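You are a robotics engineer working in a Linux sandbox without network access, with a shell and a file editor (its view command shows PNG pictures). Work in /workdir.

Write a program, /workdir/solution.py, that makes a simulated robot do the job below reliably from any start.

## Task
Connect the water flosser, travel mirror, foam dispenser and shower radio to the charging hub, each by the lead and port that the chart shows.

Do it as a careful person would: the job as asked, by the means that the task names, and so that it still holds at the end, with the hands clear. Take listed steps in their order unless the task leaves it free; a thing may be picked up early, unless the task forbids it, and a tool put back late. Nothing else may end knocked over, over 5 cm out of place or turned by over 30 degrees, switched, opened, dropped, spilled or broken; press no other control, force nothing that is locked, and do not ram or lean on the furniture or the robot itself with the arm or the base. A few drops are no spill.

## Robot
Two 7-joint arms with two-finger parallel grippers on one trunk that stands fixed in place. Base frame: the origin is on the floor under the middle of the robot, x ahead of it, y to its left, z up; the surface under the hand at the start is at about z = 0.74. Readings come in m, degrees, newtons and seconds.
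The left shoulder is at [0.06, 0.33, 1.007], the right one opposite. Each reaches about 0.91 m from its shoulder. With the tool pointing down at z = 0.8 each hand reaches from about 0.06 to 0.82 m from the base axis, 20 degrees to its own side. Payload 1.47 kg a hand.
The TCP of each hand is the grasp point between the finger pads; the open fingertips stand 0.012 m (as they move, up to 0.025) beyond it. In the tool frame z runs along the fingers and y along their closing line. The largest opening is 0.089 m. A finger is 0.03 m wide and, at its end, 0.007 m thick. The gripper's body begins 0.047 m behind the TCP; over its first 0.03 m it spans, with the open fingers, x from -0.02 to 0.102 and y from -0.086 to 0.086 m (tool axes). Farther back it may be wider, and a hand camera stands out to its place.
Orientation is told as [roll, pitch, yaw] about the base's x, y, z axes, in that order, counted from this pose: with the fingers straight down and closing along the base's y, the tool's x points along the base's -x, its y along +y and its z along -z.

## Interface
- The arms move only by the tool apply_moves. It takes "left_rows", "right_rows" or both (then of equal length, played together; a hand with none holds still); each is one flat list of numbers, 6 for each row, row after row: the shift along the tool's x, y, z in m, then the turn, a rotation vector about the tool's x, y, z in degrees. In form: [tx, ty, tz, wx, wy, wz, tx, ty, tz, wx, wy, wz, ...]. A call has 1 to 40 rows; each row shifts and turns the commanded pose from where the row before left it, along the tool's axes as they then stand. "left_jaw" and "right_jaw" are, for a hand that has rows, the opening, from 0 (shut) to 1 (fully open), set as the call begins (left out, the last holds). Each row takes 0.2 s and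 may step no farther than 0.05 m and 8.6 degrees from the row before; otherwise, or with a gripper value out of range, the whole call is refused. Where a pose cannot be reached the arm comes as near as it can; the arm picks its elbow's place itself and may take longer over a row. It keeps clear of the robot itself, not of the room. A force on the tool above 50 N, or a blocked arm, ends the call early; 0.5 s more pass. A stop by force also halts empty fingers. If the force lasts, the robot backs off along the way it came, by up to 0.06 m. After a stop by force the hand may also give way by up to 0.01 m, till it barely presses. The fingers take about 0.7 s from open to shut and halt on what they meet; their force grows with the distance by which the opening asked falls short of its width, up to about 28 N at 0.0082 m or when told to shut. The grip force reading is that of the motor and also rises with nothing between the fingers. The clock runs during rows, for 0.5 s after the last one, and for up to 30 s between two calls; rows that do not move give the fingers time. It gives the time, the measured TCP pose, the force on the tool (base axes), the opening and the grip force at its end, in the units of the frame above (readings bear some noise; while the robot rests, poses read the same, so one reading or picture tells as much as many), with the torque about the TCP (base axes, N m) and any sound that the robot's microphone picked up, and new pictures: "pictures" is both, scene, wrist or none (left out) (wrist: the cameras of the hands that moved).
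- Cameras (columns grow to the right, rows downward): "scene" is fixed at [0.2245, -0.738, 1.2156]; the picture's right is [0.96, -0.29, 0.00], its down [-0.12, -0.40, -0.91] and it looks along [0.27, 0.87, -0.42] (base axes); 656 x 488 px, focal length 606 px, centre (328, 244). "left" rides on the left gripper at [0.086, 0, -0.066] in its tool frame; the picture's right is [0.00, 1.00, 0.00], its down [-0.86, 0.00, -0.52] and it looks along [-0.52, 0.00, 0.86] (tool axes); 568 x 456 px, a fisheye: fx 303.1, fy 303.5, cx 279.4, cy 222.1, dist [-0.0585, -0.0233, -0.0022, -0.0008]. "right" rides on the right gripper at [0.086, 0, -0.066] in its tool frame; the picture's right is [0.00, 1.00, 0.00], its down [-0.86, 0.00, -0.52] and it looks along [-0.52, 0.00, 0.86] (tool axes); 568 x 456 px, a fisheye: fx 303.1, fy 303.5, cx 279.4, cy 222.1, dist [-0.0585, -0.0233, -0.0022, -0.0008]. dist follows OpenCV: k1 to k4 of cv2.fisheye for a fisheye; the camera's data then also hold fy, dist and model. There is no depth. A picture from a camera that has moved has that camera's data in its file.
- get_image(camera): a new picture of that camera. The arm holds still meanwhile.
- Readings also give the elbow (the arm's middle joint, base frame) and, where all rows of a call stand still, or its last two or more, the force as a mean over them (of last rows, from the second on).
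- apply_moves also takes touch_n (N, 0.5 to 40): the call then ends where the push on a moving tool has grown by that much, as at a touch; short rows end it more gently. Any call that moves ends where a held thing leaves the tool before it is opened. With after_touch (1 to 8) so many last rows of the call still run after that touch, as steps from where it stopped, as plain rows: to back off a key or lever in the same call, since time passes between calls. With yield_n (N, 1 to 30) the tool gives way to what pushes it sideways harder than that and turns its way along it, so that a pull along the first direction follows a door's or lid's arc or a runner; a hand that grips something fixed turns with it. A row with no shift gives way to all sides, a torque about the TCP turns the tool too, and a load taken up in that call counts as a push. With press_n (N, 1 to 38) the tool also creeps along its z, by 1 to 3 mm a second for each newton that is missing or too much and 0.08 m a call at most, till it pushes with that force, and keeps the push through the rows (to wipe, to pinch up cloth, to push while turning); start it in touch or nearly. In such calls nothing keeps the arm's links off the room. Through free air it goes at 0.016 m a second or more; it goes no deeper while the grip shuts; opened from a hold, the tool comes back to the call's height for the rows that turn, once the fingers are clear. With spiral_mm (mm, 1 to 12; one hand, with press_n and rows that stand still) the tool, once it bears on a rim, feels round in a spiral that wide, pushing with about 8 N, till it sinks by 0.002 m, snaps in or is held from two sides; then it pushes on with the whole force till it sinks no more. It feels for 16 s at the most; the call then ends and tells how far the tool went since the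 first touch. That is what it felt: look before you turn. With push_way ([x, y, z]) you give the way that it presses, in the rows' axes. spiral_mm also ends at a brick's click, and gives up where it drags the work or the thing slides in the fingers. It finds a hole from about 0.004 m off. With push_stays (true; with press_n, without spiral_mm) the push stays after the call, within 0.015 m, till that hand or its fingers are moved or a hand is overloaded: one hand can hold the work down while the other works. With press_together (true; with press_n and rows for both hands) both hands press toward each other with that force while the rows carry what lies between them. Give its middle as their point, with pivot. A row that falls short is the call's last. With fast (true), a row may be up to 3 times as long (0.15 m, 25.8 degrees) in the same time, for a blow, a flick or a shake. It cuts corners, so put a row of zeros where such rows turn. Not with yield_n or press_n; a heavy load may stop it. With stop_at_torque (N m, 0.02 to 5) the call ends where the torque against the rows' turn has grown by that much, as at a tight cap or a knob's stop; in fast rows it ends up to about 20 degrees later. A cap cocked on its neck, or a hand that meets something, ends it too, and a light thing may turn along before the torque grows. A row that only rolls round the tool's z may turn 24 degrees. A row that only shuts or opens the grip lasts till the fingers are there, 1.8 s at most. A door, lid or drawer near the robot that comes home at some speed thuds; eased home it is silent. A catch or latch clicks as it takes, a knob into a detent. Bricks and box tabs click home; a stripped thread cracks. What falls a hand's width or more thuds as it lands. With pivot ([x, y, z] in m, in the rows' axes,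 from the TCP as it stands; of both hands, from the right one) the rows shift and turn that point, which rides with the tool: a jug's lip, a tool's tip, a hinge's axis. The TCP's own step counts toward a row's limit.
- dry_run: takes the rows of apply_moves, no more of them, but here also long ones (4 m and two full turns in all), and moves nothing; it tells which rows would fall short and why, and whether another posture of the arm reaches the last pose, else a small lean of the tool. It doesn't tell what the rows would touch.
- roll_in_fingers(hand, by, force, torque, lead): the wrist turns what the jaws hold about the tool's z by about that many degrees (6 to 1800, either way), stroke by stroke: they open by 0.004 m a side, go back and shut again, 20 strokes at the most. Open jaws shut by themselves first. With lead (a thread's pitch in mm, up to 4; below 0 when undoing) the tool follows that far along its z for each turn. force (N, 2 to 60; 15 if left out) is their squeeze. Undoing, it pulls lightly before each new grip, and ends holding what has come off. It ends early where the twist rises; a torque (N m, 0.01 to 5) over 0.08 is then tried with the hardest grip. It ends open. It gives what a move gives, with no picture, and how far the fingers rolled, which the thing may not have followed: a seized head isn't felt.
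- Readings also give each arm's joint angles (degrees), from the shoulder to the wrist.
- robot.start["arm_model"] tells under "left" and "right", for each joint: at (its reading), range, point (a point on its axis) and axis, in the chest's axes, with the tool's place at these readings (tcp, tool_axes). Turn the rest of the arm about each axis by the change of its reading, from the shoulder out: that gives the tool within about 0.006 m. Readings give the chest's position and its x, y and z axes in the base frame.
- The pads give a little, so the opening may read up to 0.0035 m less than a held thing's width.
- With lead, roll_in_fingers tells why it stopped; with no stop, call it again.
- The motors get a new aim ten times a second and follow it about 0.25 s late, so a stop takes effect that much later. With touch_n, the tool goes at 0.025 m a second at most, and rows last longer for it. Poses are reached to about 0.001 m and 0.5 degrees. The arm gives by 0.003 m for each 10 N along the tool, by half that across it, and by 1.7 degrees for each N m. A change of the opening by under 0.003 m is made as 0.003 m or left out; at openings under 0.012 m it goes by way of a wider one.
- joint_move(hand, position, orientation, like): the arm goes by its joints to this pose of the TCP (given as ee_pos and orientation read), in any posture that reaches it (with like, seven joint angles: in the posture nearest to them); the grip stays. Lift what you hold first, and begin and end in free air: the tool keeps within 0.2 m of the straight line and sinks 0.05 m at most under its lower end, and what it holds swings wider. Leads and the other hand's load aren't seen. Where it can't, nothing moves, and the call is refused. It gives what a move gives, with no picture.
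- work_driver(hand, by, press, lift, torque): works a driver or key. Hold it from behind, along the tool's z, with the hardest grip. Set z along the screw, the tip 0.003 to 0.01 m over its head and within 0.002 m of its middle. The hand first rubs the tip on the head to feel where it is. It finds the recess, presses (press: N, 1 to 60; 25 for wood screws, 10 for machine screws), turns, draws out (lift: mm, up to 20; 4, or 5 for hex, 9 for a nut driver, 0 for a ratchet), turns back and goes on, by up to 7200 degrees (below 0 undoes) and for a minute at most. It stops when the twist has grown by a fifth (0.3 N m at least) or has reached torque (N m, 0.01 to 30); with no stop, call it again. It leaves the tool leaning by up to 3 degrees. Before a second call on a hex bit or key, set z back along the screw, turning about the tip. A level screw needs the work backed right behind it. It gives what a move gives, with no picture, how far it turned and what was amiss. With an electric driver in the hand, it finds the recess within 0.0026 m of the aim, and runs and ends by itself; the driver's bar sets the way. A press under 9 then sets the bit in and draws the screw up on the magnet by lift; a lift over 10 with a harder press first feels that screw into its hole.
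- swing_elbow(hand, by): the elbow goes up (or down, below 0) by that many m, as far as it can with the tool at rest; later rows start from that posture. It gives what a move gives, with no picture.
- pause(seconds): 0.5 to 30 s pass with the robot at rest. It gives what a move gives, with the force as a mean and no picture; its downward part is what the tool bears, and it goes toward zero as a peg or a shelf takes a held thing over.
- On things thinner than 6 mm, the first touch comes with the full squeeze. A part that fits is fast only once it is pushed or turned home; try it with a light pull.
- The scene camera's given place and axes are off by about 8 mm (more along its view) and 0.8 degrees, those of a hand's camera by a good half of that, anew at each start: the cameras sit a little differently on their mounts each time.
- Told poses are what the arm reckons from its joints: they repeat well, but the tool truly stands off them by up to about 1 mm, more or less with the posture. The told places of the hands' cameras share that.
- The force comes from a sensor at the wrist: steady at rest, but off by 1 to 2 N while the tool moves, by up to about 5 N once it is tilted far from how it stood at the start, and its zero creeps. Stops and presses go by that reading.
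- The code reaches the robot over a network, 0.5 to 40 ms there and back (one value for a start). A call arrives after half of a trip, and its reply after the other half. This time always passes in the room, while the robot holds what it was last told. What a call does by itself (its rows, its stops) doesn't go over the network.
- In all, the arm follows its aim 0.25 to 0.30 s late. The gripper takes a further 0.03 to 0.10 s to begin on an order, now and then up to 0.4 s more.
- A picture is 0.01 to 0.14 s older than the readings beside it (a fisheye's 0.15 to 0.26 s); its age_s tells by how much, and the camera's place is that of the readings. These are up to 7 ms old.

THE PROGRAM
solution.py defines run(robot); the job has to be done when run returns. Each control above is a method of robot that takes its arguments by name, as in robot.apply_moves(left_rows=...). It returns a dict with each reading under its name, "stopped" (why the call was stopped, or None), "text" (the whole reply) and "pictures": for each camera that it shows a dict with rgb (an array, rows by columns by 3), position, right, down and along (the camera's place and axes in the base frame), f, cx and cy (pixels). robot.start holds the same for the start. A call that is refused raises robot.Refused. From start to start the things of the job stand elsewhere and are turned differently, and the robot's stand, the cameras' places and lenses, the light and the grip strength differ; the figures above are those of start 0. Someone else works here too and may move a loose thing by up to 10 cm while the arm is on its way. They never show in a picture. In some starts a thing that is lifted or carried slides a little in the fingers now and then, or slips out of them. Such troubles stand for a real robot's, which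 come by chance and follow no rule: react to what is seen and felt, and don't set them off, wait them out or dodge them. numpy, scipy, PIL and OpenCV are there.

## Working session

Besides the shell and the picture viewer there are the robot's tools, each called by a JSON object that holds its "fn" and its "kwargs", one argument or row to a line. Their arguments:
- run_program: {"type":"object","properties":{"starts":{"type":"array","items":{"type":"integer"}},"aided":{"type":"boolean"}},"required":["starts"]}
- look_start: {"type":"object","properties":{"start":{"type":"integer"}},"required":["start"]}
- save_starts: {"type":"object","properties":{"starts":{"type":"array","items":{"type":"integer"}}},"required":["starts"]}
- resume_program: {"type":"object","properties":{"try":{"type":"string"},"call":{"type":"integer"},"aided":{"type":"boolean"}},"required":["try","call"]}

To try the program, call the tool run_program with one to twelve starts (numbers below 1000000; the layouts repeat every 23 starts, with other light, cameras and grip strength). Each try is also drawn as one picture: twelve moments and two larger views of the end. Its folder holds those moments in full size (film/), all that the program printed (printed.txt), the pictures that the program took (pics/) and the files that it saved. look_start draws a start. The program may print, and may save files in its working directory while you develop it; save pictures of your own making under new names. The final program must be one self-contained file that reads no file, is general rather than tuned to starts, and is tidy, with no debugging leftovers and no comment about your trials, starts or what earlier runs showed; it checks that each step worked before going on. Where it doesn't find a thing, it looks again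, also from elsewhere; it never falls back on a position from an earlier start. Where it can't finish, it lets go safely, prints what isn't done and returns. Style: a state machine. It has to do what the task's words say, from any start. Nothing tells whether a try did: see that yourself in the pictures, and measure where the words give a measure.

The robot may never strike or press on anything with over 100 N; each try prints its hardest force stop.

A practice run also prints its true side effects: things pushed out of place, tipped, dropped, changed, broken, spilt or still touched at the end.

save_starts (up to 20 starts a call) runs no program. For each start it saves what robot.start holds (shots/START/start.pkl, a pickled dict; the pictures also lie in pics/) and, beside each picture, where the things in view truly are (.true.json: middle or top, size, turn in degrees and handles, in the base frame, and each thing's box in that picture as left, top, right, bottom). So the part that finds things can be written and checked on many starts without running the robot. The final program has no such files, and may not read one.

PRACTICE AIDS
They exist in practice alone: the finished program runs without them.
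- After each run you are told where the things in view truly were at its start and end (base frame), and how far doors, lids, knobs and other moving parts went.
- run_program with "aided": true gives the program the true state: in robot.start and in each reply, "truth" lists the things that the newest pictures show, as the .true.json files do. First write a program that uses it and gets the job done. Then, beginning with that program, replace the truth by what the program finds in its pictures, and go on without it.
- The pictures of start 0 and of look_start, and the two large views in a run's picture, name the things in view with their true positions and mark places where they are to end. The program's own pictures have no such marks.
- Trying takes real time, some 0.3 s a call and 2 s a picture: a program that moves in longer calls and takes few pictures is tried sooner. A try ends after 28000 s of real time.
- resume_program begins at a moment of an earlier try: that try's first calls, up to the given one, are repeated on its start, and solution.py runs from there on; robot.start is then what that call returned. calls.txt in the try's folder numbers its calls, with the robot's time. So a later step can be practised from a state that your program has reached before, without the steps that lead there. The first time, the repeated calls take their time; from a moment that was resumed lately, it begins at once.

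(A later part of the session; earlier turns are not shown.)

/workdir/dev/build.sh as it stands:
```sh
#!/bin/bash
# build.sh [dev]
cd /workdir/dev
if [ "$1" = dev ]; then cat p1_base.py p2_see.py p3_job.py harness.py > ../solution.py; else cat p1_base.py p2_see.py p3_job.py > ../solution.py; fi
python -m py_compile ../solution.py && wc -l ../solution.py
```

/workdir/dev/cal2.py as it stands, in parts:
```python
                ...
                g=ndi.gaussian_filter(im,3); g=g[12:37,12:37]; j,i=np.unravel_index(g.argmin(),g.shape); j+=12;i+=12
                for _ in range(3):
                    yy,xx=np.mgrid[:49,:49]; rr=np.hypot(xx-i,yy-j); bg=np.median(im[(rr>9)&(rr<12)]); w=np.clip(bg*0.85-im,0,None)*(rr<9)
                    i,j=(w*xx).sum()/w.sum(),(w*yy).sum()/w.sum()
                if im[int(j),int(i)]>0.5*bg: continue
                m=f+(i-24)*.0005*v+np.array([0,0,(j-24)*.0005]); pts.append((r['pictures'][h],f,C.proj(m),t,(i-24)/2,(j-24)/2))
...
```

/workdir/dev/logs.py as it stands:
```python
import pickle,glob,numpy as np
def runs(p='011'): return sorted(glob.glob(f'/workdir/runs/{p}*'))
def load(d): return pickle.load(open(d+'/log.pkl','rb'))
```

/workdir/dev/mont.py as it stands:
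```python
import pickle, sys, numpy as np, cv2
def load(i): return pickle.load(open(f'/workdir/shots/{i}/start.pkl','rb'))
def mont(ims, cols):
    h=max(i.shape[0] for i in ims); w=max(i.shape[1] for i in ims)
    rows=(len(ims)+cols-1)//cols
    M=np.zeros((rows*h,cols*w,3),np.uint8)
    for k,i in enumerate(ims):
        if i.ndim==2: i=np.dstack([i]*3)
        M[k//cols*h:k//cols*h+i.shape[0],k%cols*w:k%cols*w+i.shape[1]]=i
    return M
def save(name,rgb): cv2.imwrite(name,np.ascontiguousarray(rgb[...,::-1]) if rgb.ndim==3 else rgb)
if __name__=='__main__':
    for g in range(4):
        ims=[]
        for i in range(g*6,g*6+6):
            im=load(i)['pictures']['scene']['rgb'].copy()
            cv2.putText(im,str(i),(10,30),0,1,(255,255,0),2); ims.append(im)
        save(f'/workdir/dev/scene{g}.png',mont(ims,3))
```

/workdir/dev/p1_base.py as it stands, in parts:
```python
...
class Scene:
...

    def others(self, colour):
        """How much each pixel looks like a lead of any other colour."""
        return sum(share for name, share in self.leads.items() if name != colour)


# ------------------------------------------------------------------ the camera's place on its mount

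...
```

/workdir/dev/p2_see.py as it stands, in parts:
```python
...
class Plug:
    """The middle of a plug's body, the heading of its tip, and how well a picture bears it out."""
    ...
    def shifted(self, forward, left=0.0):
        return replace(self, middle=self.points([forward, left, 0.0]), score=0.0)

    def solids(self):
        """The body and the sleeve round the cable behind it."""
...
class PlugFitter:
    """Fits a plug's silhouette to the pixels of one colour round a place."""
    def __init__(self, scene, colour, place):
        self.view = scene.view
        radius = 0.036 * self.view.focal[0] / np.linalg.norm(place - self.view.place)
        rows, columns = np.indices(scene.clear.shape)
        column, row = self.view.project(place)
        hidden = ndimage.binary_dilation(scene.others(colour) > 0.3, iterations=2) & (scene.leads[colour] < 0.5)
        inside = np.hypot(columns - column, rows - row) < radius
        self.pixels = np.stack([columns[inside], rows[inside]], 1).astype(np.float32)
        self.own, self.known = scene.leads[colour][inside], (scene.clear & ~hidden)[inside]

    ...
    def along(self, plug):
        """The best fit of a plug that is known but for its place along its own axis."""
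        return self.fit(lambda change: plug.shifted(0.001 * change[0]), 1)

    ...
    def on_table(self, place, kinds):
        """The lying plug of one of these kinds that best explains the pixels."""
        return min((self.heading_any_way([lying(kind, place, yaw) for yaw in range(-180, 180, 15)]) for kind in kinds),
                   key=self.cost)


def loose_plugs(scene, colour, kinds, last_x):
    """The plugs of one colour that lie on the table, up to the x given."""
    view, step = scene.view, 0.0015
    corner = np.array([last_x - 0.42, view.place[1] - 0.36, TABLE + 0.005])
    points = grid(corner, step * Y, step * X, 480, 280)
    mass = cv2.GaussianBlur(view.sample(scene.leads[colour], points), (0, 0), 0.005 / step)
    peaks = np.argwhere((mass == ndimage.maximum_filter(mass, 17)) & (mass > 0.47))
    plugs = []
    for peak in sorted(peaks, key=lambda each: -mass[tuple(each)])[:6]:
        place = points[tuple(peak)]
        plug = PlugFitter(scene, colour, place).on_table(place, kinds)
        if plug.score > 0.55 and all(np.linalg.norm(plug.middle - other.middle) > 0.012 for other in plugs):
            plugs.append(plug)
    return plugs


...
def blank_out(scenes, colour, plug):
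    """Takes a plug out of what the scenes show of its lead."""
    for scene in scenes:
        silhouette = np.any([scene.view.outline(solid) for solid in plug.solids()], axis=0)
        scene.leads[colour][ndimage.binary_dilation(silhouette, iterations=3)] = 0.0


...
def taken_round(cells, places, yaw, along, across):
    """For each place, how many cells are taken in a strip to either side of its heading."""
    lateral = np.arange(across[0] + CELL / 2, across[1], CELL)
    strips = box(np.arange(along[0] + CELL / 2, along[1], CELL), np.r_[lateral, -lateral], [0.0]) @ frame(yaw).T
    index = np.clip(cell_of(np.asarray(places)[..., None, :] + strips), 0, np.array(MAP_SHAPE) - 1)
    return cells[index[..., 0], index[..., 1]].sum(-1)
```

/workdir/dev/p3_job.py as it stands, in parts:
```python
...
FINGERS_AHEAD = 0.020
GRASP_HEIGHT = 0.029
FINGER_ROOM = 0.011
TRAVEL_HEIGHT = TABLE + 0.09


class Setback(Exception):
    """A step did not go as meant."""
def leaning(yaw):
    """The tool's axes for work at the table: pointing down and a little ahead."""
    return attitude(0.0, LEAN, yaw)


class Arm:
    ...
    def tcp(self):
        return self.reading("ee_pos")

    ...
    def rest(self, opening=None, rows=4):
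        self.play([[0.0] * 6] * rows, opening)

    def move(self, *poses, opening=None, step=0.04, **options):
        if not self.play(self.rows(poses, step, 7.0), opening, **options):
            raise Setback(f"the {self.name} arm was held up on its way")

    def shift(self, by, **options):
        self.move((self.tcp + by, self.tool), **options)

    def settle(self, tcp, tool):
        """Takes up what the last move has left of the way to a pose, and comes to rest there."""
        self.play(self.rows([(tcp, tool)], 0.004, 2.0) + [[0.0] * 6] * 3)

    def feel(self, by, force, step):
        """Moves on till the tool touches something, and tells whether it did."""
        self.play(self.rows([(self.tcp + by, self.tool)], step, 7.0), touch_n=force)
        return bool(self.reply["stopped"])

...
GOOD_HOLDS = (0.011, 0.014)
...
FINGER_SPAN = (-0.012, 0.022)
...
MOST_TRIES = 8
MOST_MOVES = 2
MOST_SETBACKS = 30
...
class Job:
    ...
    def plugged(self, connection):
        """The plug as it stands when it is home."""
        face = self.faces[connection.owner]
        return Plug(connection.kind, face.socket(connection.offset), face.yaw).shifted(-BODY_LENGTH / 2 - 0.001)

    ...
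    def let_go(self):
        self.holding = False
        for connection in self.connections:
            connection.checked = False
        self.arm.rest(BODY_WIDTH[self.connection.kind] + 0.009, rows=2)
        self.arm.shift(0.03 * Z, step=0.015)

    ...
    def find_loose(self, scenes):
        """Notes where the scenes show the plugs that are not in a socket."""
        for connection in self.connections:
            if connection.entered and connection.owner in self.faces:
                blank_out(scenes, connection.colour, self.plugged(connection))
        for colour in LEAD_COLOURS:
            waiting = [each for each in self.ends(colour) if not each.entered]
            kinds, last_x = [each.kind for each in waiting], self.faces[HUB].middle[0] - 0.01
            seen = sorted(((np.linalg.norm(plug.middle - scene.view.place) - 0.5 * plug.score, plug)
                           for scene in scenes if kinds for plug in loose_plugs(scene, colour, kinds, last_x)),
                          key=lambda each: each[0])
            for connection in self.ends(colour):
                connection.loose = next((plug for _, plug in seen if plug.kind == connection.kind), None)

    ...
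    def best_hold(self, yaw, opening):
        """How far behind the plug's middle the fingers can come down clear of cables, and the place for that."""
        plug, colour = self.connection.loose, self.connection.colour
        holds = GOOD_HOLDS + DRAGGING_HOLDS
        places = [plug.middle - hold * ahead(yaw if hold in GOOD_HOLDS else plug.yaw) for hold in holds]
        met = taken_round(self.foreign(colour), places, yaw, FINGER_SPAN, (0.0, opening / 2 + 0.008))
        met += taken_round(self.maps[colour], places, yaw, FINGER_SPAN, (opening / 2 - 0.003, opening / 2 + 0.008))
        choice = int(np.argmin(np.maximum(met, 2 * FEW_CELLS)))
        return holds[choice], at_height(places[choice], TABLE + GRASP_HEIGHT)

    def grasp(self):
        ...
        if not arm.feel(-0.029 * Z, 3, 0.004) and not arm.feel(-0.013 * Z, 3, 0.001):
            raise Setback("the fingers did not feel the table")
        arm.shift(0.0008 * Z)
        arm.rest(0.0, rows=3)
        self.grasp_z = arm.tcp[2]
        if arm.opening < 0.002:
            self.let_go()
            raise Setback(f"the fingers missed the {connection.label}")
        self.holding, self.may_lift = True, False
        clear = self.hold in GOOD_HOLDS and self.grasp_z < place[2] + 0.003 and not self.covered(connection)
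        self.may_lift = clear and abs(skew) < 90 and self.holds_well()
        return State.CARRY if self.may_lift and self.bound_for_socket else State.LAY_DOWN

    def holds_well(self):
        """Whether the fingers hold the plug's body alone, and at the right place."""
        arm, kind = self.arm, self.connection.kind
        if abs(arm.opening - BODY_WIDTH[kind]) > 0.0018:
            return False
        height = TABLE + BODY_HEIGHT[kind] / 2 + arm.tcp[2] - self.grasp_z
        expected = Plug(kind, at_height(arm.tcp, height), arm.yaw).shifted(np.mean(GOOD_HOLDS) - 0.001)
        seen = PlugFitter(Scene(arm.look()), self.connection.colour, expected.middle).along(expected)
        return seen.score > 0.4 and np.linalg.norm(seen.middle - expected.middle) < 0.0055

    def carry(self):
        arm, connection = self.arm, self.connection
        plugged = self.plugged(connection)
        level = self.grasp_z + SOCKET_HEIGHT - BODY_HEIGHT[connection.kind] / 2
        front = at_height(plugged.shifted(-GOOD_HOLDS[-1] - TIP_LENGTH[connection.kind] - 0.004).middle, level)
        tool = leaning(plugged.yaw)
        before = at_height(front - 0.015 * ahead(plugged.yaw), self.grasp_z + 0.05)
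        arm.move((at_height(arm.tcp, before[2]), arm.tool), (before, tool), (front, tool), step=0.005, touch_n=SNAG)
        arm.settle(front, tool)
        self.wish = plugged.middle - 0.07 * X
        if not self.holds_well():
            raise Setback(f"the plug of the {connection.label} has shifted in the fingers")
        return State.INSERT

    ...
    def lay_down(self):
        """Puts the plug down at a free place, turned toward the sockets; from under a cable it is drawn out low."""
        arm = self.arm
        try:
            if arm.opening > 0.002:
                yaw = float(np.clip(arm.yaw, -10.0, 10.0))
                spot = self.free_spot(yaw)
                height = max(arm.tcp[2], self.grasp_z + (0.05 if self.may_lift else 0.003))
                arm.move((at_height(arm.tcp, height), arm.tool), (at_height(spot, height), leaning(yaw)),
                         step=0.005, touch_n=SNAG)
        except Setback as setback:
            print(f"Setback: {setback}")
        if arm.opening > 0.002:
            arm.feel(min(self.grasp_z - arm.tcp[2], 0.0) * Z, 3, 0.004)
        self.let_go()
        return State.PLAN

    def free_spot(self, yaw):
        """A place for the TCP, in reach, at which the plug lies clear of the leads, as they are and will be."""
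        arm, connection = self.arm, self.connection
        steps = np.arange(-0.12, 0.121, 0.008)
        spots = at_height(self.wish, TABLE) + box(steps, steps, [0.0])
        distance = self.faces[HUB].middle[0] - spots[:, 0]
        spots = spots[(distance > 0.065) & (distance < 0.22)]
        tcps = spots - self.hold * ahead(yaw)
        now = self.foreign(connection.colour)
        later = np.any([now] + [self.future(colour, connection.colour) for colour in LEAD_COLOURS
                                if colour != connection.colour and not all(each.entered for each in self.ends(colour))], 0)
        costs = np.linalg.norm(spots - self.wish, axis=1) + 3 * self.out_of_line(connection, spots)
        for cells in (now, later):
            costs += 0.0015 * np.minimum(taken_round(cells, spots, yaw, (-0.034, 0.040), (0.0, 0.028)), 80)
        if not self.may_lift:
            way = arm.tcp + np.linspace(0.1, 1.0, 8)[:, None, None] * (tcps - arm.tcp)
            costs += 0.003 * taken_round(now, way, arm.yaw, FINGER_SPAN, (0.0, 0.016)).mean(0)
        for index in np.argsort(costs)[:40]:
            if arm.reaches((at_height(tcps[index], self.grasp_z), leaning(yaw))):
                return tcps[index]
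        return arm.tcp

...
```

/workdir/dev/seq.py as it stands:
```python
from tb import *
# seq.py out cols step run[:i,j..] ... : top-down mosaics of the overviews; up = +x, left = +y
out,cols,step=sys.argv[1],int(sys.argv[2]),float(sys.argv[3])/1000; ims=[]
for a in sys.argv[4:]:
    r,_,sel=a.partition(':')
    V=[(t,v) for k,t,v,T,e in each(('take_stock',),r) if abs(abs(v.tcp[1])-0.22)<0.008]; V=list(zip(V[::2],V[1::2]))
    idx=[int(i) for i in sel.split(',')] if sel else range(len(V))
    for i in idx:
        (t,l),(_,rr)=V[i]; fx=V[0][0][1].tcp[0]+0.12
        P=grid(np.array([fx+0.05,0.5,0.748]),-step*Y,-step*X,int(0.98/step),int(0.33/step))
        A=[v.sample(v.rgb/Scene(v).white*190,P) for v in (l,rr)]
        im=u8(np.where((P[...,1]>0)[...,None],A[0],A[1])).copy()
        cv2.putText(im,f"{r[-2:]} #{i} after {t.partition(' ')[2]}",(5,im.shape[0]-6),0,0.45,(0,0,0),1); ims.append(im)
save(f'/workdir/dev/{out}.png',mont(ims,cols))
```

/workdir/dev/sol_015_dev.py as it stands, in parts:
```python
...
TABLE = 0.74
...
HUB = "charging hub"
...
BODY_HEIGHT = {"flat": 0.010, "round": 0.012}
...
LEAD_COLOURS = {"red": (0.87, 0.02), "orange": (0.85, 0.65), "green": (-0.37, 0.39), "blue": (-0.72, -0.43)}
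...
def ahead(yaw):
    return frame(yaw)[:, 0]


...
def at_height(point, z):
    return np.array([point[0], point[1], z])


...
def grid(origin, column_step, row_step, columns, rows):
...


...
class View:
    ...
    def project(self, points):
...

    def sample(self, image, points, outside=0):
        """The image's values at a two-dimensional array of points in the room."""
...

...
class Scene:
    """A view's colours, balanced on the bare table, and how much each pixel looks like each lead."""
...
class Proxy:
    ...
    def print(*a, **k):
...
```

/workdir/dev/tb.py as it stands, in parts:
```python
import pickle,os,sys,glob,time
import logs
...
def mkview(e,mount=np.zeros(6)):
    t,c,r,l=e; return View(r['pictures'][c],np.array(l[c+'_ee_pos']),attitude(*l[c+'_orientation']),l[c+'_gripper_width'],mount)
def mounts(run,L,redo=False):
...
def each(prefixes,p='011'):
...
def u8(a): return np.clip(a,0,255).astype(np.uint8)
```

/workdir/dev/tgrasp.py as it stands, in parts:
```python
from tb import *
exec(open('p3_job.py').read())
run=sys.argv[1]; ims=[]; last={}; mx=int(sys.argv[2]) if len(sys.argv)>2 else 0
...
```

View /workdir/dev/a.png

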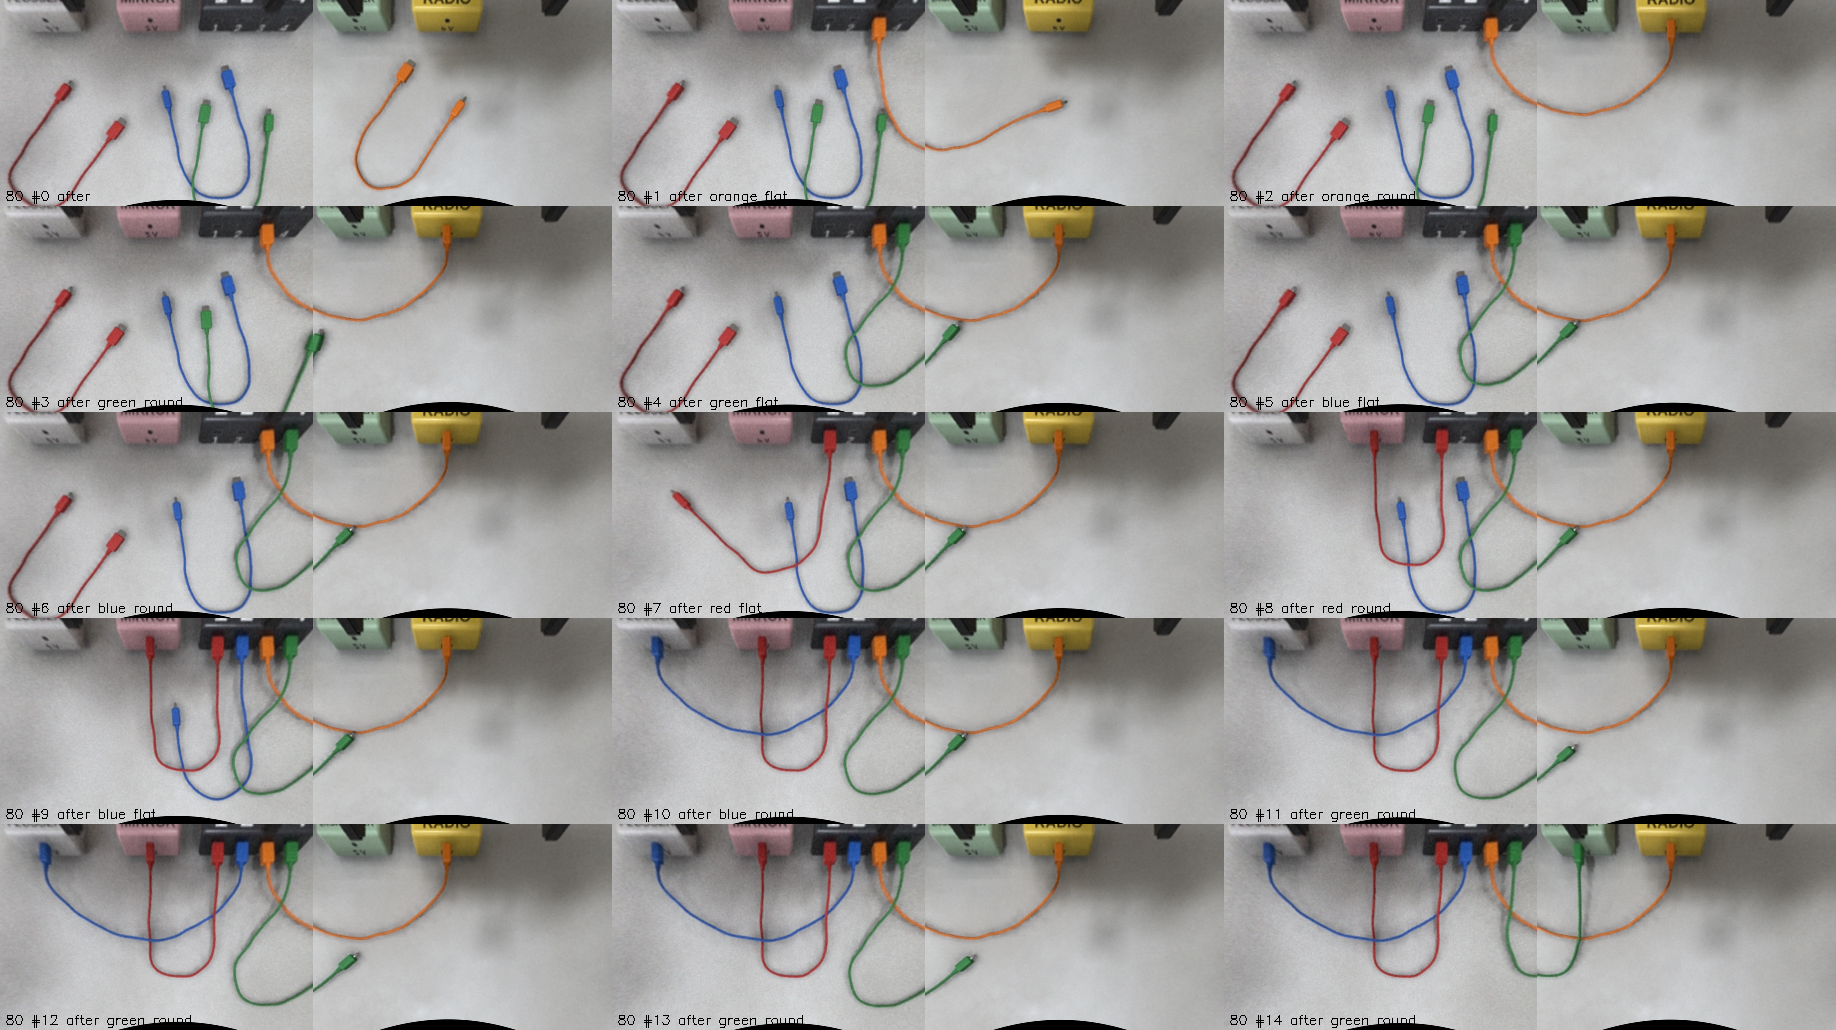

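```bash
cd /workdir/dev; f=../runs/015_start80/out.txt; sed -n '584,600p;615,626p' $f | sed 's/green round//' | cut -c1-135; sed -n 177,192p ../runs/015_start77/out.txt | sed 's/green round//' | cut -c1-135; cat > thold.py <<'EOF'
from tb import *
exec(open('p3_job.py').read())
ims=[]; R=[]
for k,t,v,T,e in each(('grasp.holds_well','carry.holds_well'),sys.argv[1]):
    _,c,kind=t.split(); yaw=e[3][e[1]+'_orientation'][2]
    if t.startswith('grasp'): gz=v.tcp[2]
    ex=Plug(kind,at_height(v.tcp,TABLE+BODY_HEIGHT[kind]/2+v.tcp[2]-gz),yaw).shifted(np.mean(GOOD_HOLDS)-0.001)
    seen=PlugFitter(Scene(v),c,ex.middle).along(ex); d=1000*(seen.middle-ex.middle)@ahead(yaw)
    R.append((t[0],kind,seen.score,d))
    if seen.score<0.5 or abs(d)>4.5:
        u,w=v.project(ex.middle).astype(int); im=cv2.resize(u8(v.rgb[w-80:w+60,u-70:u+70]),None,fx=2,fy=2,interpolation=cv2.INTER_CUBIC)
        for so in seen.solids(): cv2.polylines(im,[cv2.convexHull(((v.project(so)-[u-70,w-80])*2).astype(np.int32))],True,(255,255,0))
        cv2.putText(im,f"{k} {t[:5]} {c} {kind} {seen.score:.2f} {d:.1f}",(2,12),0,0.42,(255,255,255),1); ims.append(im)
for a in 'gc':
    for kind in('flat','round'):
        x=np.array([r[2:] for r in R if r[:2]==(a,kind)]); print(a,kind,len(x),'score',np.percentile(x[:,0],[0,10,50]).round(2),'d',np.percentile(x[:,1],[0,10,50,90,100]).round(1))
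if ims: save('/workdir/dev/a.png',mont(ims[:21],7))
EOF
python thold.py 015
```

```text
774.4 grasp.rest  r [0.5444, -0.0365, 0.8309] [0.1, -15.0, -47.4] F [0.6, -0.1, -0.4] w 0.0235  
   PIC 80 grasp  right None
775.5 grasp.move  r [0.5447, -0.0353, 0.8036] [-0.3, -14.9, -49.1] F [0.6, -0.1, -0.4] w 0.0235  
776.8 grasp.settle  r [0.5435, -0.0358, 0.8041] [0.2, -15.0, -48.7] F [0.4, -0.2, -0.3] w 0.0235  
779.0 grasp.feel  r [0.5442, -0.0356, 0.7751] [0.2, -15.0, -48.7] F [0.5, 0.0, -0.4] w 0.0235  
781.5 grasp.feel  r [0.5442, -0.0355, 0.7684] [0.2, -15.0, -48.7] F [0.4, -0.2, 0.1] w 0.0235 stopped in row 10 (right hand): the force
782.3 grasp.shift.move  r [0.5444, -0.0357, 0.7693] [0.2, -15.0, -48.7] F [0.4, -0.1, -0.4] w 0.0235  
783.9 grasp.rest  r [0.5444, -0.0357, 0.7692] [0.2, -15.0, -48.7] F [0.6, -0.2, 0.0] w 0.0127  
785.2 grasp.holds_well.rest  r [0.5444, -0.0357, 0.7692] [0.2, -15.0, -48.7] F [0.6, 0.0, -0.1] w 0.0127  
   PIC 81 grasp.holds_well  right None
== lay_down ('green lead to the foam dispenser', 2, 1, 11, 'low')
787.4 lay_down.move  r [0.5333, -0.0427, 0.7726] [0.1, -15.0, -10.3] F [0.1, -0.2, -0.4] w 0.0132  
788.2 lay_down.feel  r [0.533, -0.0422, 0.7692] [0.1, -15.0, -10.4] F [0.1, -0.2, 0.4] w 0.0132  
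789.3 lay_down.let_go.rest  r [0.533, -0.0422, 0.7692] [0.1, -15.0, -10.4] F [0.1, -0.1, -0.1] w 0.0219  
790.5 lay_down.let_go.shift.move  r [0.5334, -0.0429, 0.7987] [0.1, -15.0, -10.3] F [0.2, -0.6, -0.2] w 0.0219  
== take_stock ('green lead to the foam dispenser', 2, 1)
792.1 take_stock.look_over_table.park  r [0.5295, -0.0428, 0.9598] [0.1, -15.0, -10.4] F [0.0, -0.5, -0.1] w 0.0219  
812.9 grasp.rest  r [0.5416, -0.0461, 0.8307] [0.1, -15.1, -48.7] F [0.8, -0.2, -0.3] w 0.0235  
   PIC 85 grasp  right None
814.0 grasp.move  r [0.5406, -0.0436, 0.8041] [0.1, -15.1, -50.2] F [0.5, 0.2, -0.1] w 0.0235  
815.3 grasp.settle  r [0.5412, -0.0447, 0.8037] [-0.5, -14.9, -49.6] F [0.6, -0.3, -0.3] w 0.0235  
817.5 grasp.feel  r [0.5409, -0.0448, 0.7745] [-0.5, -14.9, -49.6] F [0.5, -0.3, -0.4] w 0.0235  
819.9 grasp.feel  r [0.5413, -0.0453, 0.7683] [-0.5, -14.9, -49.6] F [0.6, 0.0, -0.1] w 0.0235 stopped in row 9 (right hand): the force
820.6 grasp.shift.move  r [0.5412, -0.0457, 0.7692] [-0.5, -14.9, -49.6] F [0.7, 0.0, -0.5] w 0.0235  
822.0 grasp.rest  r [0.5411, -0.0457, 0.7693] [-0.5, -14.9, -49.6] F [0.6, -0.1, -0.1] w 0.0132  
823.3 grasp.holds_well.rest  r [0.5411, -0.0457, 0.7693] [-0.5, -14.9, -49.6] F [0.5, -0.2, -0.1] w 0.0132  
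   PIC 86 grasp.holds_well  right None
== lay_down ('green lead to the foam dispenser', 3, 1, 11, 'low')
825.5 lay_down.move  r [0.5303, -0.0511, 0.7715] [0.3, -15.3, -10.0] F [0.3, -0.5, -0.3] w 0.0132  
== grasp ('green lead to the foam dispenser', 1, 0)
234.6 grasp.travel.move  r [0.5403, -0.2674, 0.8295] [0.2, -15.2, -21.2] F [0.2, 0.1, -0.4] w 0.0237  
235.9 grasp.rest  r [0.5406, -0.2673, 0.8295] [0.2, -15.1, -21.2] F [0.3, 0.0, -0.4] w 0.0237  
   PIC 28 grasp  right None
236.9 grasp.move  r [0.5408, -0.2676, 0.8039] [-0.2, -14.8, -20.5] F [0.1, -0.1, -0.6] w 0.0237  
238.3 grasp.settle  r [0.5408, -0.2678, 0.8043] [0.2, -15.2, -21.1] F [0.1, 0.2, -0.5] w 0.0237  
240.4 grasp.feel  r [0.54, -0.2672, 0.7748] [0.2, -15.2, -21.1] F [-0.2, -0.1, -0.6] w 0.0237  
243.0 grasp.feel  r [0.5406, -0.2678, 0.7683] [0.1, -15.2, -21.1] F [-0.2, -0.4, 0.0] w 0.0241 stopped in row 11 (right hand): the forc
243.8 grasp.shift.move  r [0.5404, -0.2678, 0.7695] [0.2, -15.2, -21.1] F [0.2, -0.1, -0.3] w 0.0237  
245.1 grasp.rest  r [0.5404, -0.2678, 0.7695] [0.2, -15.2, -21.1] F [0.1, -0.1, -0.7] w 0.0129  
246.4 grasp.holds_well.rest  r [0.5404, -0.2678, 0.7695] [0.2, -15.2, -21.1] F [0.3, 0.2, -0.4] w 0.0129  
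   PIC 29 grasp.holds_well  right None
== lay_down ('green lead to the foam dispenser', 1, 0, 11, 'low')
248.3 lay_down.move  r [0.5644, -0.2621, 0.7722] [0.0, -15.1, -9.9] F [-0.2, 0.2, -0.3] w 0.0129  
249.1 lay_down.feel  r [0.5646, -0.2617, 0.7698] [0.0, -15.1, -9.8] F [0.1, -0.3, -0.7] w 0.0129  
250.2 lay_down.let_go.rest  r [0.5646, -0.2616, 0.7697] [0.0, -15.1, -9.8] F [0.1, -0.1, -0.2] w 0.0218  
g flat 46 score [0.63 0.73 0.83] d [-3.4 -2.8 -1.4 -0.7 -0.5]
g round 48 score [0.5  0.63 0.75] d [-6.5 -5.2 -3.6 -1.8 -0.8]
c flat 40 score [0.62 0.69 0.84] d [-3.6 -2.1 -1.4 -0.3  0.7]
c round 40 score [0.54 0.57 0.76] d [-4.3 -3.1 -2.  -0.4  0. ]
```

View /workdir/dev/a.png

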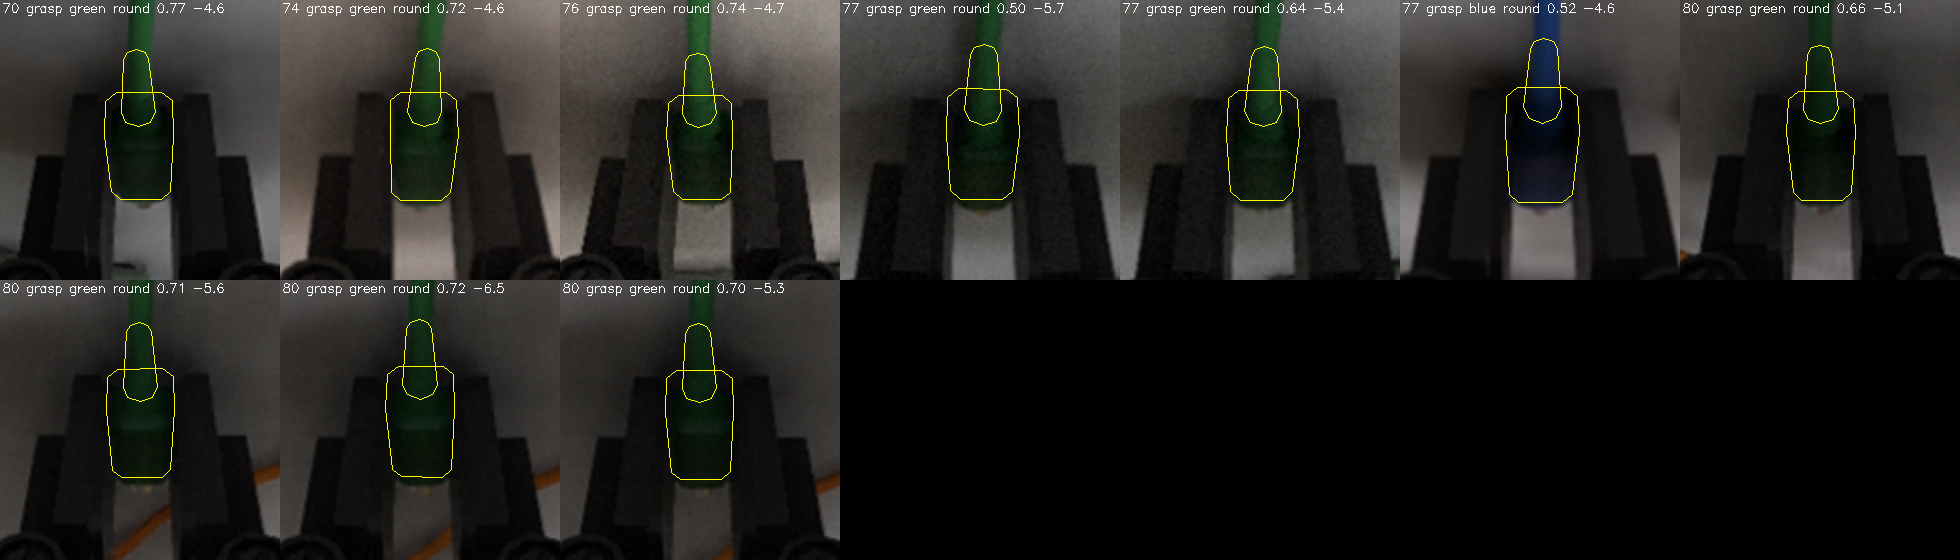

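```bash
cd /workdir/dev; sed -i 's/shifted(np.mean(GOOD_HOLDS) - 0.001)/shifted(self.hold - 0.002)/' p3_job.py; f=../runs/015_start75/out.txt; sed -n '500,514p' $f | sed 's/blue flat//' | cut -c1-145; python seq.py a 3 1.6 015_start75:0,1,2,3,4,6,7,8,9,10,12,13
```

```text
652.8 grasp.rest  l [0.5073, 0.0189, 0.8302] [0.1, -15.1, -28.9] F [0.4, 0.1, 0.3] w 0.0281  
   PIC 69 grasp  left None
653.8 grasp.move  l [0.5068, 0.0167, 0.8042] [0.1, -15.1, -27.9] F [-0.1, -0.2, 0.1] w 0.0281  
655.2 grasp.settle  l [0.5072, 0.0181, 0.8042] [-0.4, -15.1, -27.8] F [0.0, 0.3, 0.3] w 0.0281  
657.4 grasp.feel  l [0.5081, 0.0173, 0.7749] [-0.4, -15.1, -27.8] F [0.2, 0.1, 0.1] w 0.0281  
659.8 grasp.feel  l [0.5079, 0.0172, 0.7682] [-0.4, -15.1, -27.8] F [0.3, 0.1, 0.6] w 0.0281 stopped in row 9 (left hand): the force on the tool 
660.6 grasp.shift.move  l [0.5081, 0.0181, 0.7694] [-0.4, -15.1, -27.8] F [0.1, 0.2, 0.3] w 0.0281  
662.0 grasp.rest  l [0.5081, 0.018, 0.7694] [-0.4, -15.1, -27.8] F [0.1, 0.3, 0.3] w 0.0173  
== lay_down ('blue lead to port 2', 1, 2, 11, 'low')
666.3 lay_down.move  l [0.5311, 0.095, 0.7726] [0.1, -15.0, -10.3] F [2.1, -2.0, 0.3] w 0.0173  
667.0 lay_down.feel  l [0.5304, 0.095, 0.7698] [0.2, -15.0, -10.3] F [1.7, -1.9, 0.5] w 0.0173  
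668.2 lay_down.let_go.rest  l [0.5309, 0.0941, 0.7694] [0.1, -15.1, -9.9] F [1.9, -2.2, 0.6] w 0.0256  
669.4 lay_down.let_go.shift.move  l [0.5301, 0.094, 0.7991] [0.1, -15.0, -9.9] F [1.6, -1.5, -0.5] w 0.0256  
== take_stock ('blue lead to port 2', 1, 2)
671.0 take_stock.look_over_table.park  l [0.5296, 0.0936, 0.9603] [0.2, -15.0, -9.8] F [0.0, 0.0, 0.2] w 0.0259  
```

View /workdir/dev/a.png

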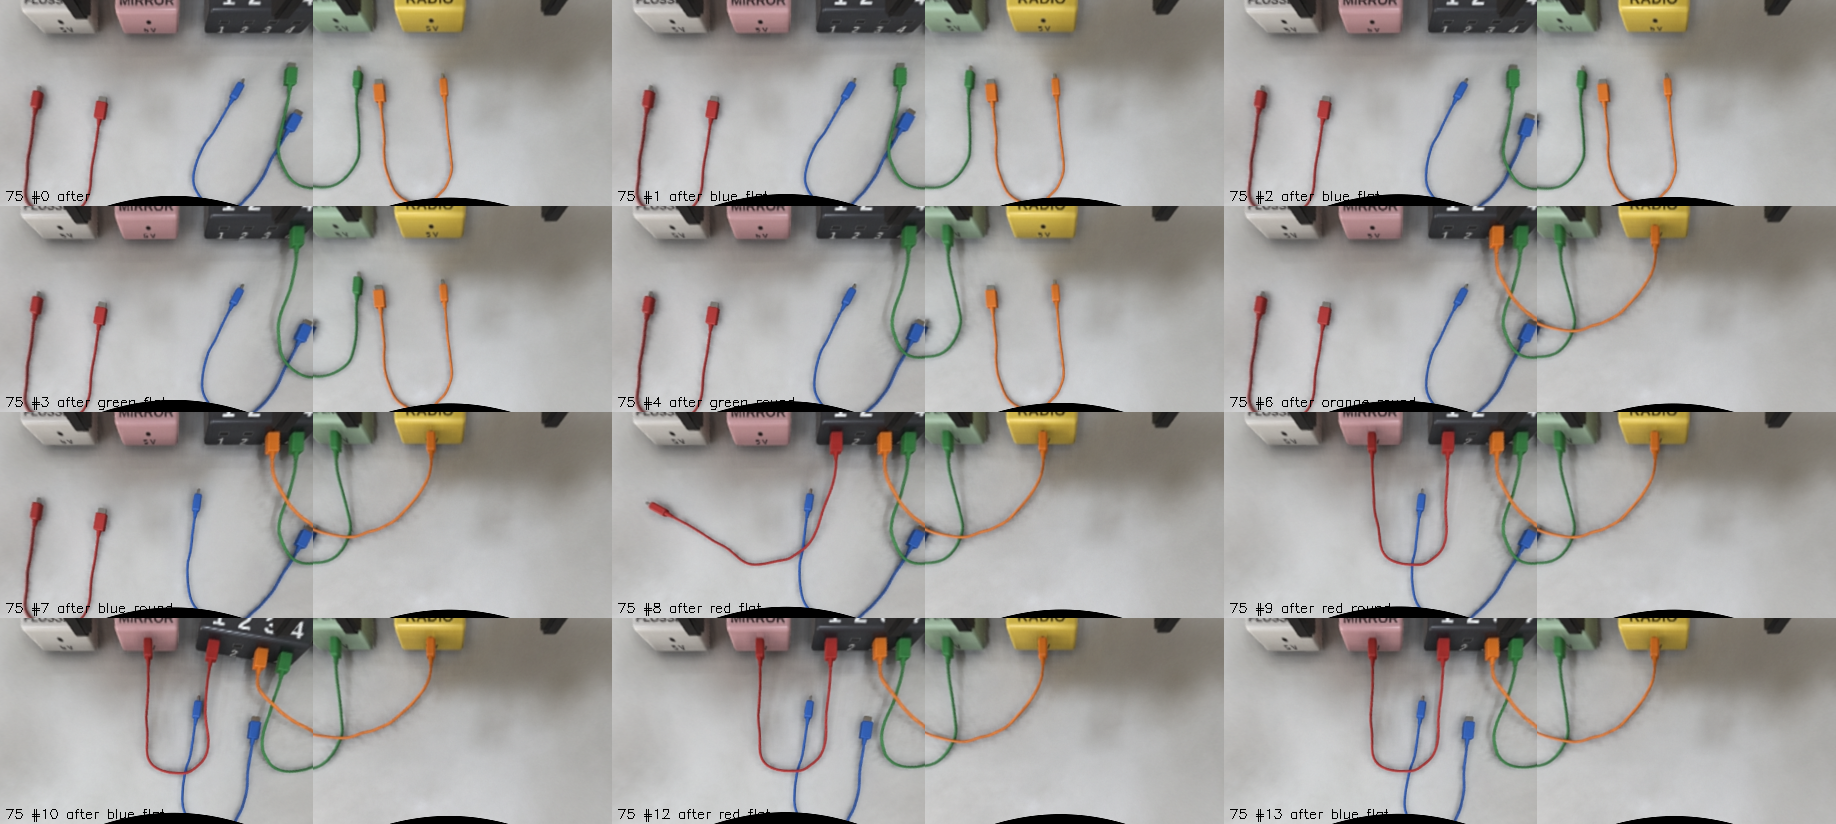

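```bash
cd /workdir/dev; f=../runs/015_start75/out.txt; sed -n '132,140p;158,164p' $f | sed 's/blue flat//' | cut -c1-200; grep -h 'carry.move\|lay_down.move' ../runs/015_start*/out.txt | grep -c stopped; grep -h 'carry.move\|lay_down.move' ../runs/015_start*/out.txt | grep 'reach' | cut -c1-220
```

```text
200.3 grasp.rest  l [0.5164, 0.0362, 0.7696] [0.3, -15.0, -28.7] F [0.3, 0.1, 2.1] w 0.0173  
201.7 grasp.holds_well.rest  l [0.5162, 0.036, 0.7695] [0.3, -15.0, -28.8] F [0.5, -0.1, 1.7] w 0.0167  
   PIC 22 grasp.holds_well  left None
== lay_down ('blue lead to port 2', 0, 1, 11, 'lift')
203.1 lay_down.move  l [0.5158, 0.0359, 0.7777] [0.3, -15.0, -28.8] F [0.2, 0.2, 0.0] w 0.0173 stopped in row 4 (left hand): the force on the tool changed by as much as was asked; the c 
203.9 lay_down.feel  l [0.5159, 0.0358, 0.7779] [0.3, -15.0, -28.8] F [0.2, 0.4, -0.2] w 0.0173 stopped in row 1 (left hand): the force on the tool changed by as much as was asked; the c 
205.1 lay_down.let_go.rest  l [0.5159, 0.0359, 0.7779] [0.3, -15.0, -28.8] F [0.2, 0.4, -0.2] w 0.0259  
206.3 lay_down.let_go.shift.move  l [0.5159, 0.036, 0.8076] [0.3, -15.0, -28.8] F [0.1, 0.1, 0.2] w 0.0259  
== take_stock ('blue lead to port 2', 0, 1)
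232.6 grasp.shift.move  l [0.5236, 0.031, 0.7709] [0.0, -15.1, -28.5] F [0.4, 0.2, 0.7] w 0.0281  
234.0 grasp.rest  l [0.5248, 0.0306, 0.7712] [0.1, -15.1, -28.5] F [0.1, 0.3, 0.8] w 0.0173  
== lay_down ('blue lead to port 2', 0, 2, 2, 'low')
235.8 lay_down.move  l [0.5153, 0.0151, 0.7747] [0.4, -15.1, -10.3] F [0.2, 0.4, -0.1] w 0.0173  
236.5 lay_down.feel  l [0.5151, 0.0148, 0.7714] [0.3, -15.1, -10.3] F [0.0, 0.1, -0.2] w 0.0173  
237.7 lay_down.let_go.rest  l [0.5147, 0.0148, 0.7714] [-0.2, -15.0, -10.2] F [0.2, 0.3, 0.2] w 0.0259  
238.9 lay_down.let_go.shift.move  l [0.5144, 0.0147, 0.8005] [-0.2, -14.9, -10.2] F [0.1, 0.2, 0.0] w 0.0259  
1
```

```bash
cd /workdir/dev; python - <<'EOF'
s=open('p3_job.py').read()
def sub(a,b):
    global s
    assert a in s,a
    s=s.replace(a,b)
sub("MOST_MOVES = 2","MOST_MOVES = 3")
sub('''        self.holding, self.may_lift = True, False
''','''        self.holding, self.may_lift = True, False
        arm.shift(DRAG_HEIGHT * Z)
''')
sub("FINGER_ROOM = 0.011\n","FINGER_ROOM = 0.011\nDRAG_HEIGHT = 0.003\nCARRY_HEIGHT = 0.05\n")
sub("self.grasp_z + 0.05)","self.grasp_z + CARRY_HEIGHT)")
sub("(0.05 if self.may_lift else 0.003)","(CARRY_HEIGHT if self.may_lift else DRAG_HEIGHT)")
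sub('''        if arm.opening > 0.002:
            arm.feel(min(self.grasp_z - arm.tcp[2], 0.0) * Z, 3, 0.004)
''','''        for _ in range(3):
            if arm.opening < 0.002 or not arm.feel((self.grasp_z - arm.tcp[2]) * Z, 4, 0.004):
                break
''')
sub('''            way = arm.tcp + np.linspace(0.1, 1.0, 8)[:, None, None] * (tcps - arm.tcp)
            costs += 0.003 * taken_round(now, way, arm.yaw, FINGER_SPAN, (0.0, 0.016)).mean(0)
''','''            way = arm.tcp + np.linspace(0.0, 1.0, 11)[:, None, None] * (tcps - arm.tcp)
            met = taken_round(now, way, arm.yaw, FINGER_SPAN, (0.0, 0.016))
            sweeping = np.maximum.accumulate(np.clip((met - met[0]) / 20, 0, 1)).mean(0)
            costs += 6 * sweeping * np.linalg.norm((tcps - arm.tcp)[:, :2], axis=1)
''')
sub('''        choice = int(np.argmin(np.maximum(met''','''        met += [1000 * (place[0] > self.faces[HUB].middle[0] - FINGERS_AHEAD - 0.008) for place in places]
        choice = int(np.argmin(np.maximum(met''')
open('p3_job.py','w').write(s)
EOF
cat > tdet.py <<'EOF'
from tb import *
ims=[]; n=0; seen=set()
for run in sys.argv[1:]:
    V=[(k,v,T) for k,t,v,T,e in each(('take_stock',),run) if abs(abs(v.tcp[1])-0.22)<0.008]
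    for (k,l,_),(_,r,T) in zip(V[::2],V[1::2]):
        S=None; fx=l.tcp[0]+0.12
        for c in LEAD_COLOURS:
            tr={kd:T.get(f'{c} {kd} plug') for kd in('flat','round')}
            kinds=[kd for kd in tr if tr[kd] and tr[kd]['centre'][2]<0.757]
            near=[kd for kd in kinds if (k,c,kd,tuple(np.round(tr[kd]['centre'],2)),len([1 for x in T.values() if 'plug' in x['name'] and x['centre'][2]>0.76])//2) not in seen]
            if not near: continue
            S=S or [Scene(l),Scene(r)]; found=[p for s in S for p in loose_plugs(s,c,kinds,fx-0.01)]
            for kd in near:
                m=np.array(tr[kd]['centre']); seen.add((k,c,kd,tuple(np.round(m,2)),len([1 for x in T.values() if 'plug' in x['name'] and x['centre'][2]>0.76])//2)); n+=1
                if any(p.kind==kd and np.linalg.norm(p.middle-m)<0.01 for p in found): continue
                s=min(S,key=lambda s:abs(s.view.place[1]-m[1])); P=grid(m+0.04*(X+Y),-0.0005*Y,-0.0005*X,160,160)
                mass=cv2.GaussianBlur(s.view.sample(s.leads[c],P),(0,0),10)[60:100,60:100].max(); f=PlugFitter(s,c,m).on_table(m,kinds)
                im=u8(s.view.sample(s.view.rgb/s.white*190,P)).copy(); cv2.putText(im,f'{k} {c} {kd}',(2,12),0,.4,(0,0,0)); cv2.putText(im,f'm{mass:.2f} s{f.score:.2f} {f.kind[0]} {1000*np.linalg.norm(f.middle-m):.0f}',(2,154),0,.4,(0,0,0)); ims.append(im)
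print(n,len(ims)); save('/workdir/dev/a.png',mont(ims[:24],12))
EOF
python tdet.py 013 014
```

```text
165 4
```

View /workdir/dev/a.png

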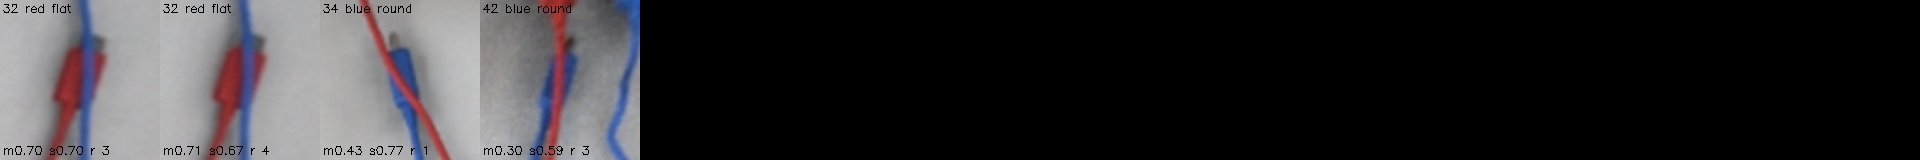

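```bash
cd /workdir/dev; python - <<'EOF'
s=open('p2_see.py').read()
a='''    mass = cv2.GaussianBlur(view.sample(scene.leads[colour], points), (0, 0), 0.005 / step)
    peaks'''
assert a in s
s=s.replace(a,'''    own, hidden = (cv2.GaussianBlur(view.sample(image, points), (0, 0), 0.005 / step)
                   for image in (scene.leads[colour], scene.hidden(colour).astype(np.float32)))
    mass = own / np.maximum(1 - hidden, 0.55)
    peaks''')
a='''        hidden = ndimage.binary_dilation(scene.others(colour) > 0.3, iterations=2) & (scene.leads[colour] < 0.5)
'''
assert a in s
s=s.replace(a,'').replace("(scene.clear & ~hidden)[inside]","(scene.clear & ~scene.hidden(colour))[inside]")
open('p2_see.py','w').write(s)
s=open('p1_base.py').read()
old=s[s.index("    def others(self"):s.index("# ------------------------------------------------------------------ the camera's place")]
s=s.replace(old,'''    def hidden(self, colour):
        """The mask of pixels in which a lead of another colour may hide this one."""
        others = sum(share for name, share in self.leads.items() if name != colour)
        return ndimage.binary_dilation(others > 0.3, iterations=2) & (self.leads[colour] < 0.5)


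''')
open('p1_base.py','w').write(s)
s=open('tdet.py').read()
s=s.replace("            for kd in near:\n","""            for p in found:
                if all(np.linalg.norm(p.middle[:2]-np.array(t['centre'][:2]))>0.03 for t in tr.values() if t): print('false',k,c,p.kind,round(p.score,2),p.middle.round(3),end='; ')
            for kd in near:
""")
open('tdet.py','w').write(s)
EOF
grep -n 'others(' p2_see.py p3_job.py; python tdet.py 013 014
```

```text
false 23 orange round 0.87 [0.63  0.048 0.746]; false 23 red round 0.93 [0.62  0.127 0.746]; false 25 orange round 0.85 [ 0.677 -0.143  0.746]; false 27 red round 0.93 [0.727 0.144 0.746]; false 27 blue round 0.85 [0.726 0.107 0.746]; false 32 orange round 0.81 [ 0.727 -0.086  0.746]; false 32 red round 0.84 [0.729 0.03  0.746]; false 32 red round 0.83 [0.729 0.03  0.746]; false 34 red round 0.6 [0.586 0.172 0.746]; false 34 green round 0.91 [0.729 0.075 0.746]; false 34 orange round 0.86 [0.729 0.114 0.746]; false 42 orange round 0.86 [0.675 0.119 0.746]; false 23 red round 0.94 [0.627 0.125 0.746]; false 27 blue round 0.87 [0.726 0.103 0.746]; false 32 red round 0.84 [0.729 0.032 0.746]; false 42 green round 0.91 [0.675 0.077 0.746]; 165 3
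```

```bash
cd /workdir/dev; python - <<'EOF'
s=open('p2_see.py').read()
a="        if plug.score > 0.55 and all(np.linalg.norm(plug.middle - other.middle) > 0.012 for other in plugs):\n"
assert a in s
s=s.replace(a,"""        new = all(np.linalg.norm(plug.middle - other.middle) > 0.012 for other in plugs)
        if new and plug.score > 0.55 and plug.middle[0] < last_x:
""")
open('p2_see.py','w').write(s)
s=open('p3_job.py').read()
a='''        for connection in self.connections:
            if connection.entered and connection.owner in self.faces:
                blank_out(scenes, connection.colour, self.plugged(connection))
'''
assert a in s
s=s.replace(a,'').replace("self.faces[HUB].middle[0] - 0.01\n","self.faces[HUB].middle[0] - 0.006\n")
open('p3_job.py','w').write(s)
EOF
cat > inject.py <<'EOF'

# ---- fault injection (development only)
PLANS = [[('dz', -0.004), ('dy', 0.004), ('drop', 0.6), ('dz', 0.004), ('dy', -0.009), ('drop', 1.0), ('hold', 0.008), ('dy', -0.004)],
         [('drop', 1.0), ('dz', -0.008), ('dy', 0.004), ('hold', 0.008), ('drop', 0.3), ('dz', -0.003), ('dz', 0.009), ('drop', 1.0)],
         [('dy', 0.003), ('drop', 1.0), ('dy', 0.008), ('dz', -0.005), ('dz', -0.005), ('dy', 0.012), ('drop', 1.0), ('hold', 0.008)]]
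_carry, _hold, _insert = Job.carry, Job.best_hold, Job.insert
def fault(job):
    if not hasattr(job, 'faults'): job.faults = {}; job.plan_ = list(PLANS[int(os.getcwd()[-1]) % 3 if os.getcwd()[-1].isdigit() else int(job.robot.start['left_ee_pos'][0] * 1e4) % 3])
    if job.connection not in job.faults: job.faults[job.connection] = job.plan_.pop(0)
    return job.faults[job.connection]
def used(job):
    print('!! inject', job.faults[job.connection], file=job.robot.out, flush=True); job.faults[job.connection] = ('', 0)
def best_hold(job, yaw, opening):
    h, p = _hold(job, yaw, opening)
    if job.bound_for_socket and h in GOOD_HOLDS and fault(job)[0] == 'hold':
        p = p + fault(job)[1] * ahead(yaw); used(job); job.blind = True
    return h, p
_well = Job.holds_well
def holds_well(job): return _well(job) or getattr(job, 'blind', False)
def carry(job):
    k, v = fault(job); arm = job.arm
    if k == 'drop':
        used(job); pl = job.plugged(job.connection); top = at_height(arm.tcp, job.grasp_z + 0.05); end = at_height(pl.shifted(-0.043).middle, top[2])
        arm.move((top, arm.tool), (top + v * (end - top), leaning(arm.yaw * (1 - v))), step=0.005, touch_n=5)
        arm.rest(0.03, 3); arm.shift(0.02 * Z); arm.rest(0.0, 3)
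        raise Setback('dropped')
    return _carry(job)
def insert(job):
    k, v = fault(job); arm = job.arm; job.blind = False
    if k in ('dy', 'dz'): used(job); arm.settle(arm.tcp + v * (Y if k == 'dy' else Z), arm.tool)
    return _insert(job)
Job.carry, Job.best_hold, Job.insert, Job.holds_well = carry, best_hold, insert, holds_well
EOF
./build.sh dev; cat inject.py >> ../solution.py
```

```text
1390 ../solution.py
```

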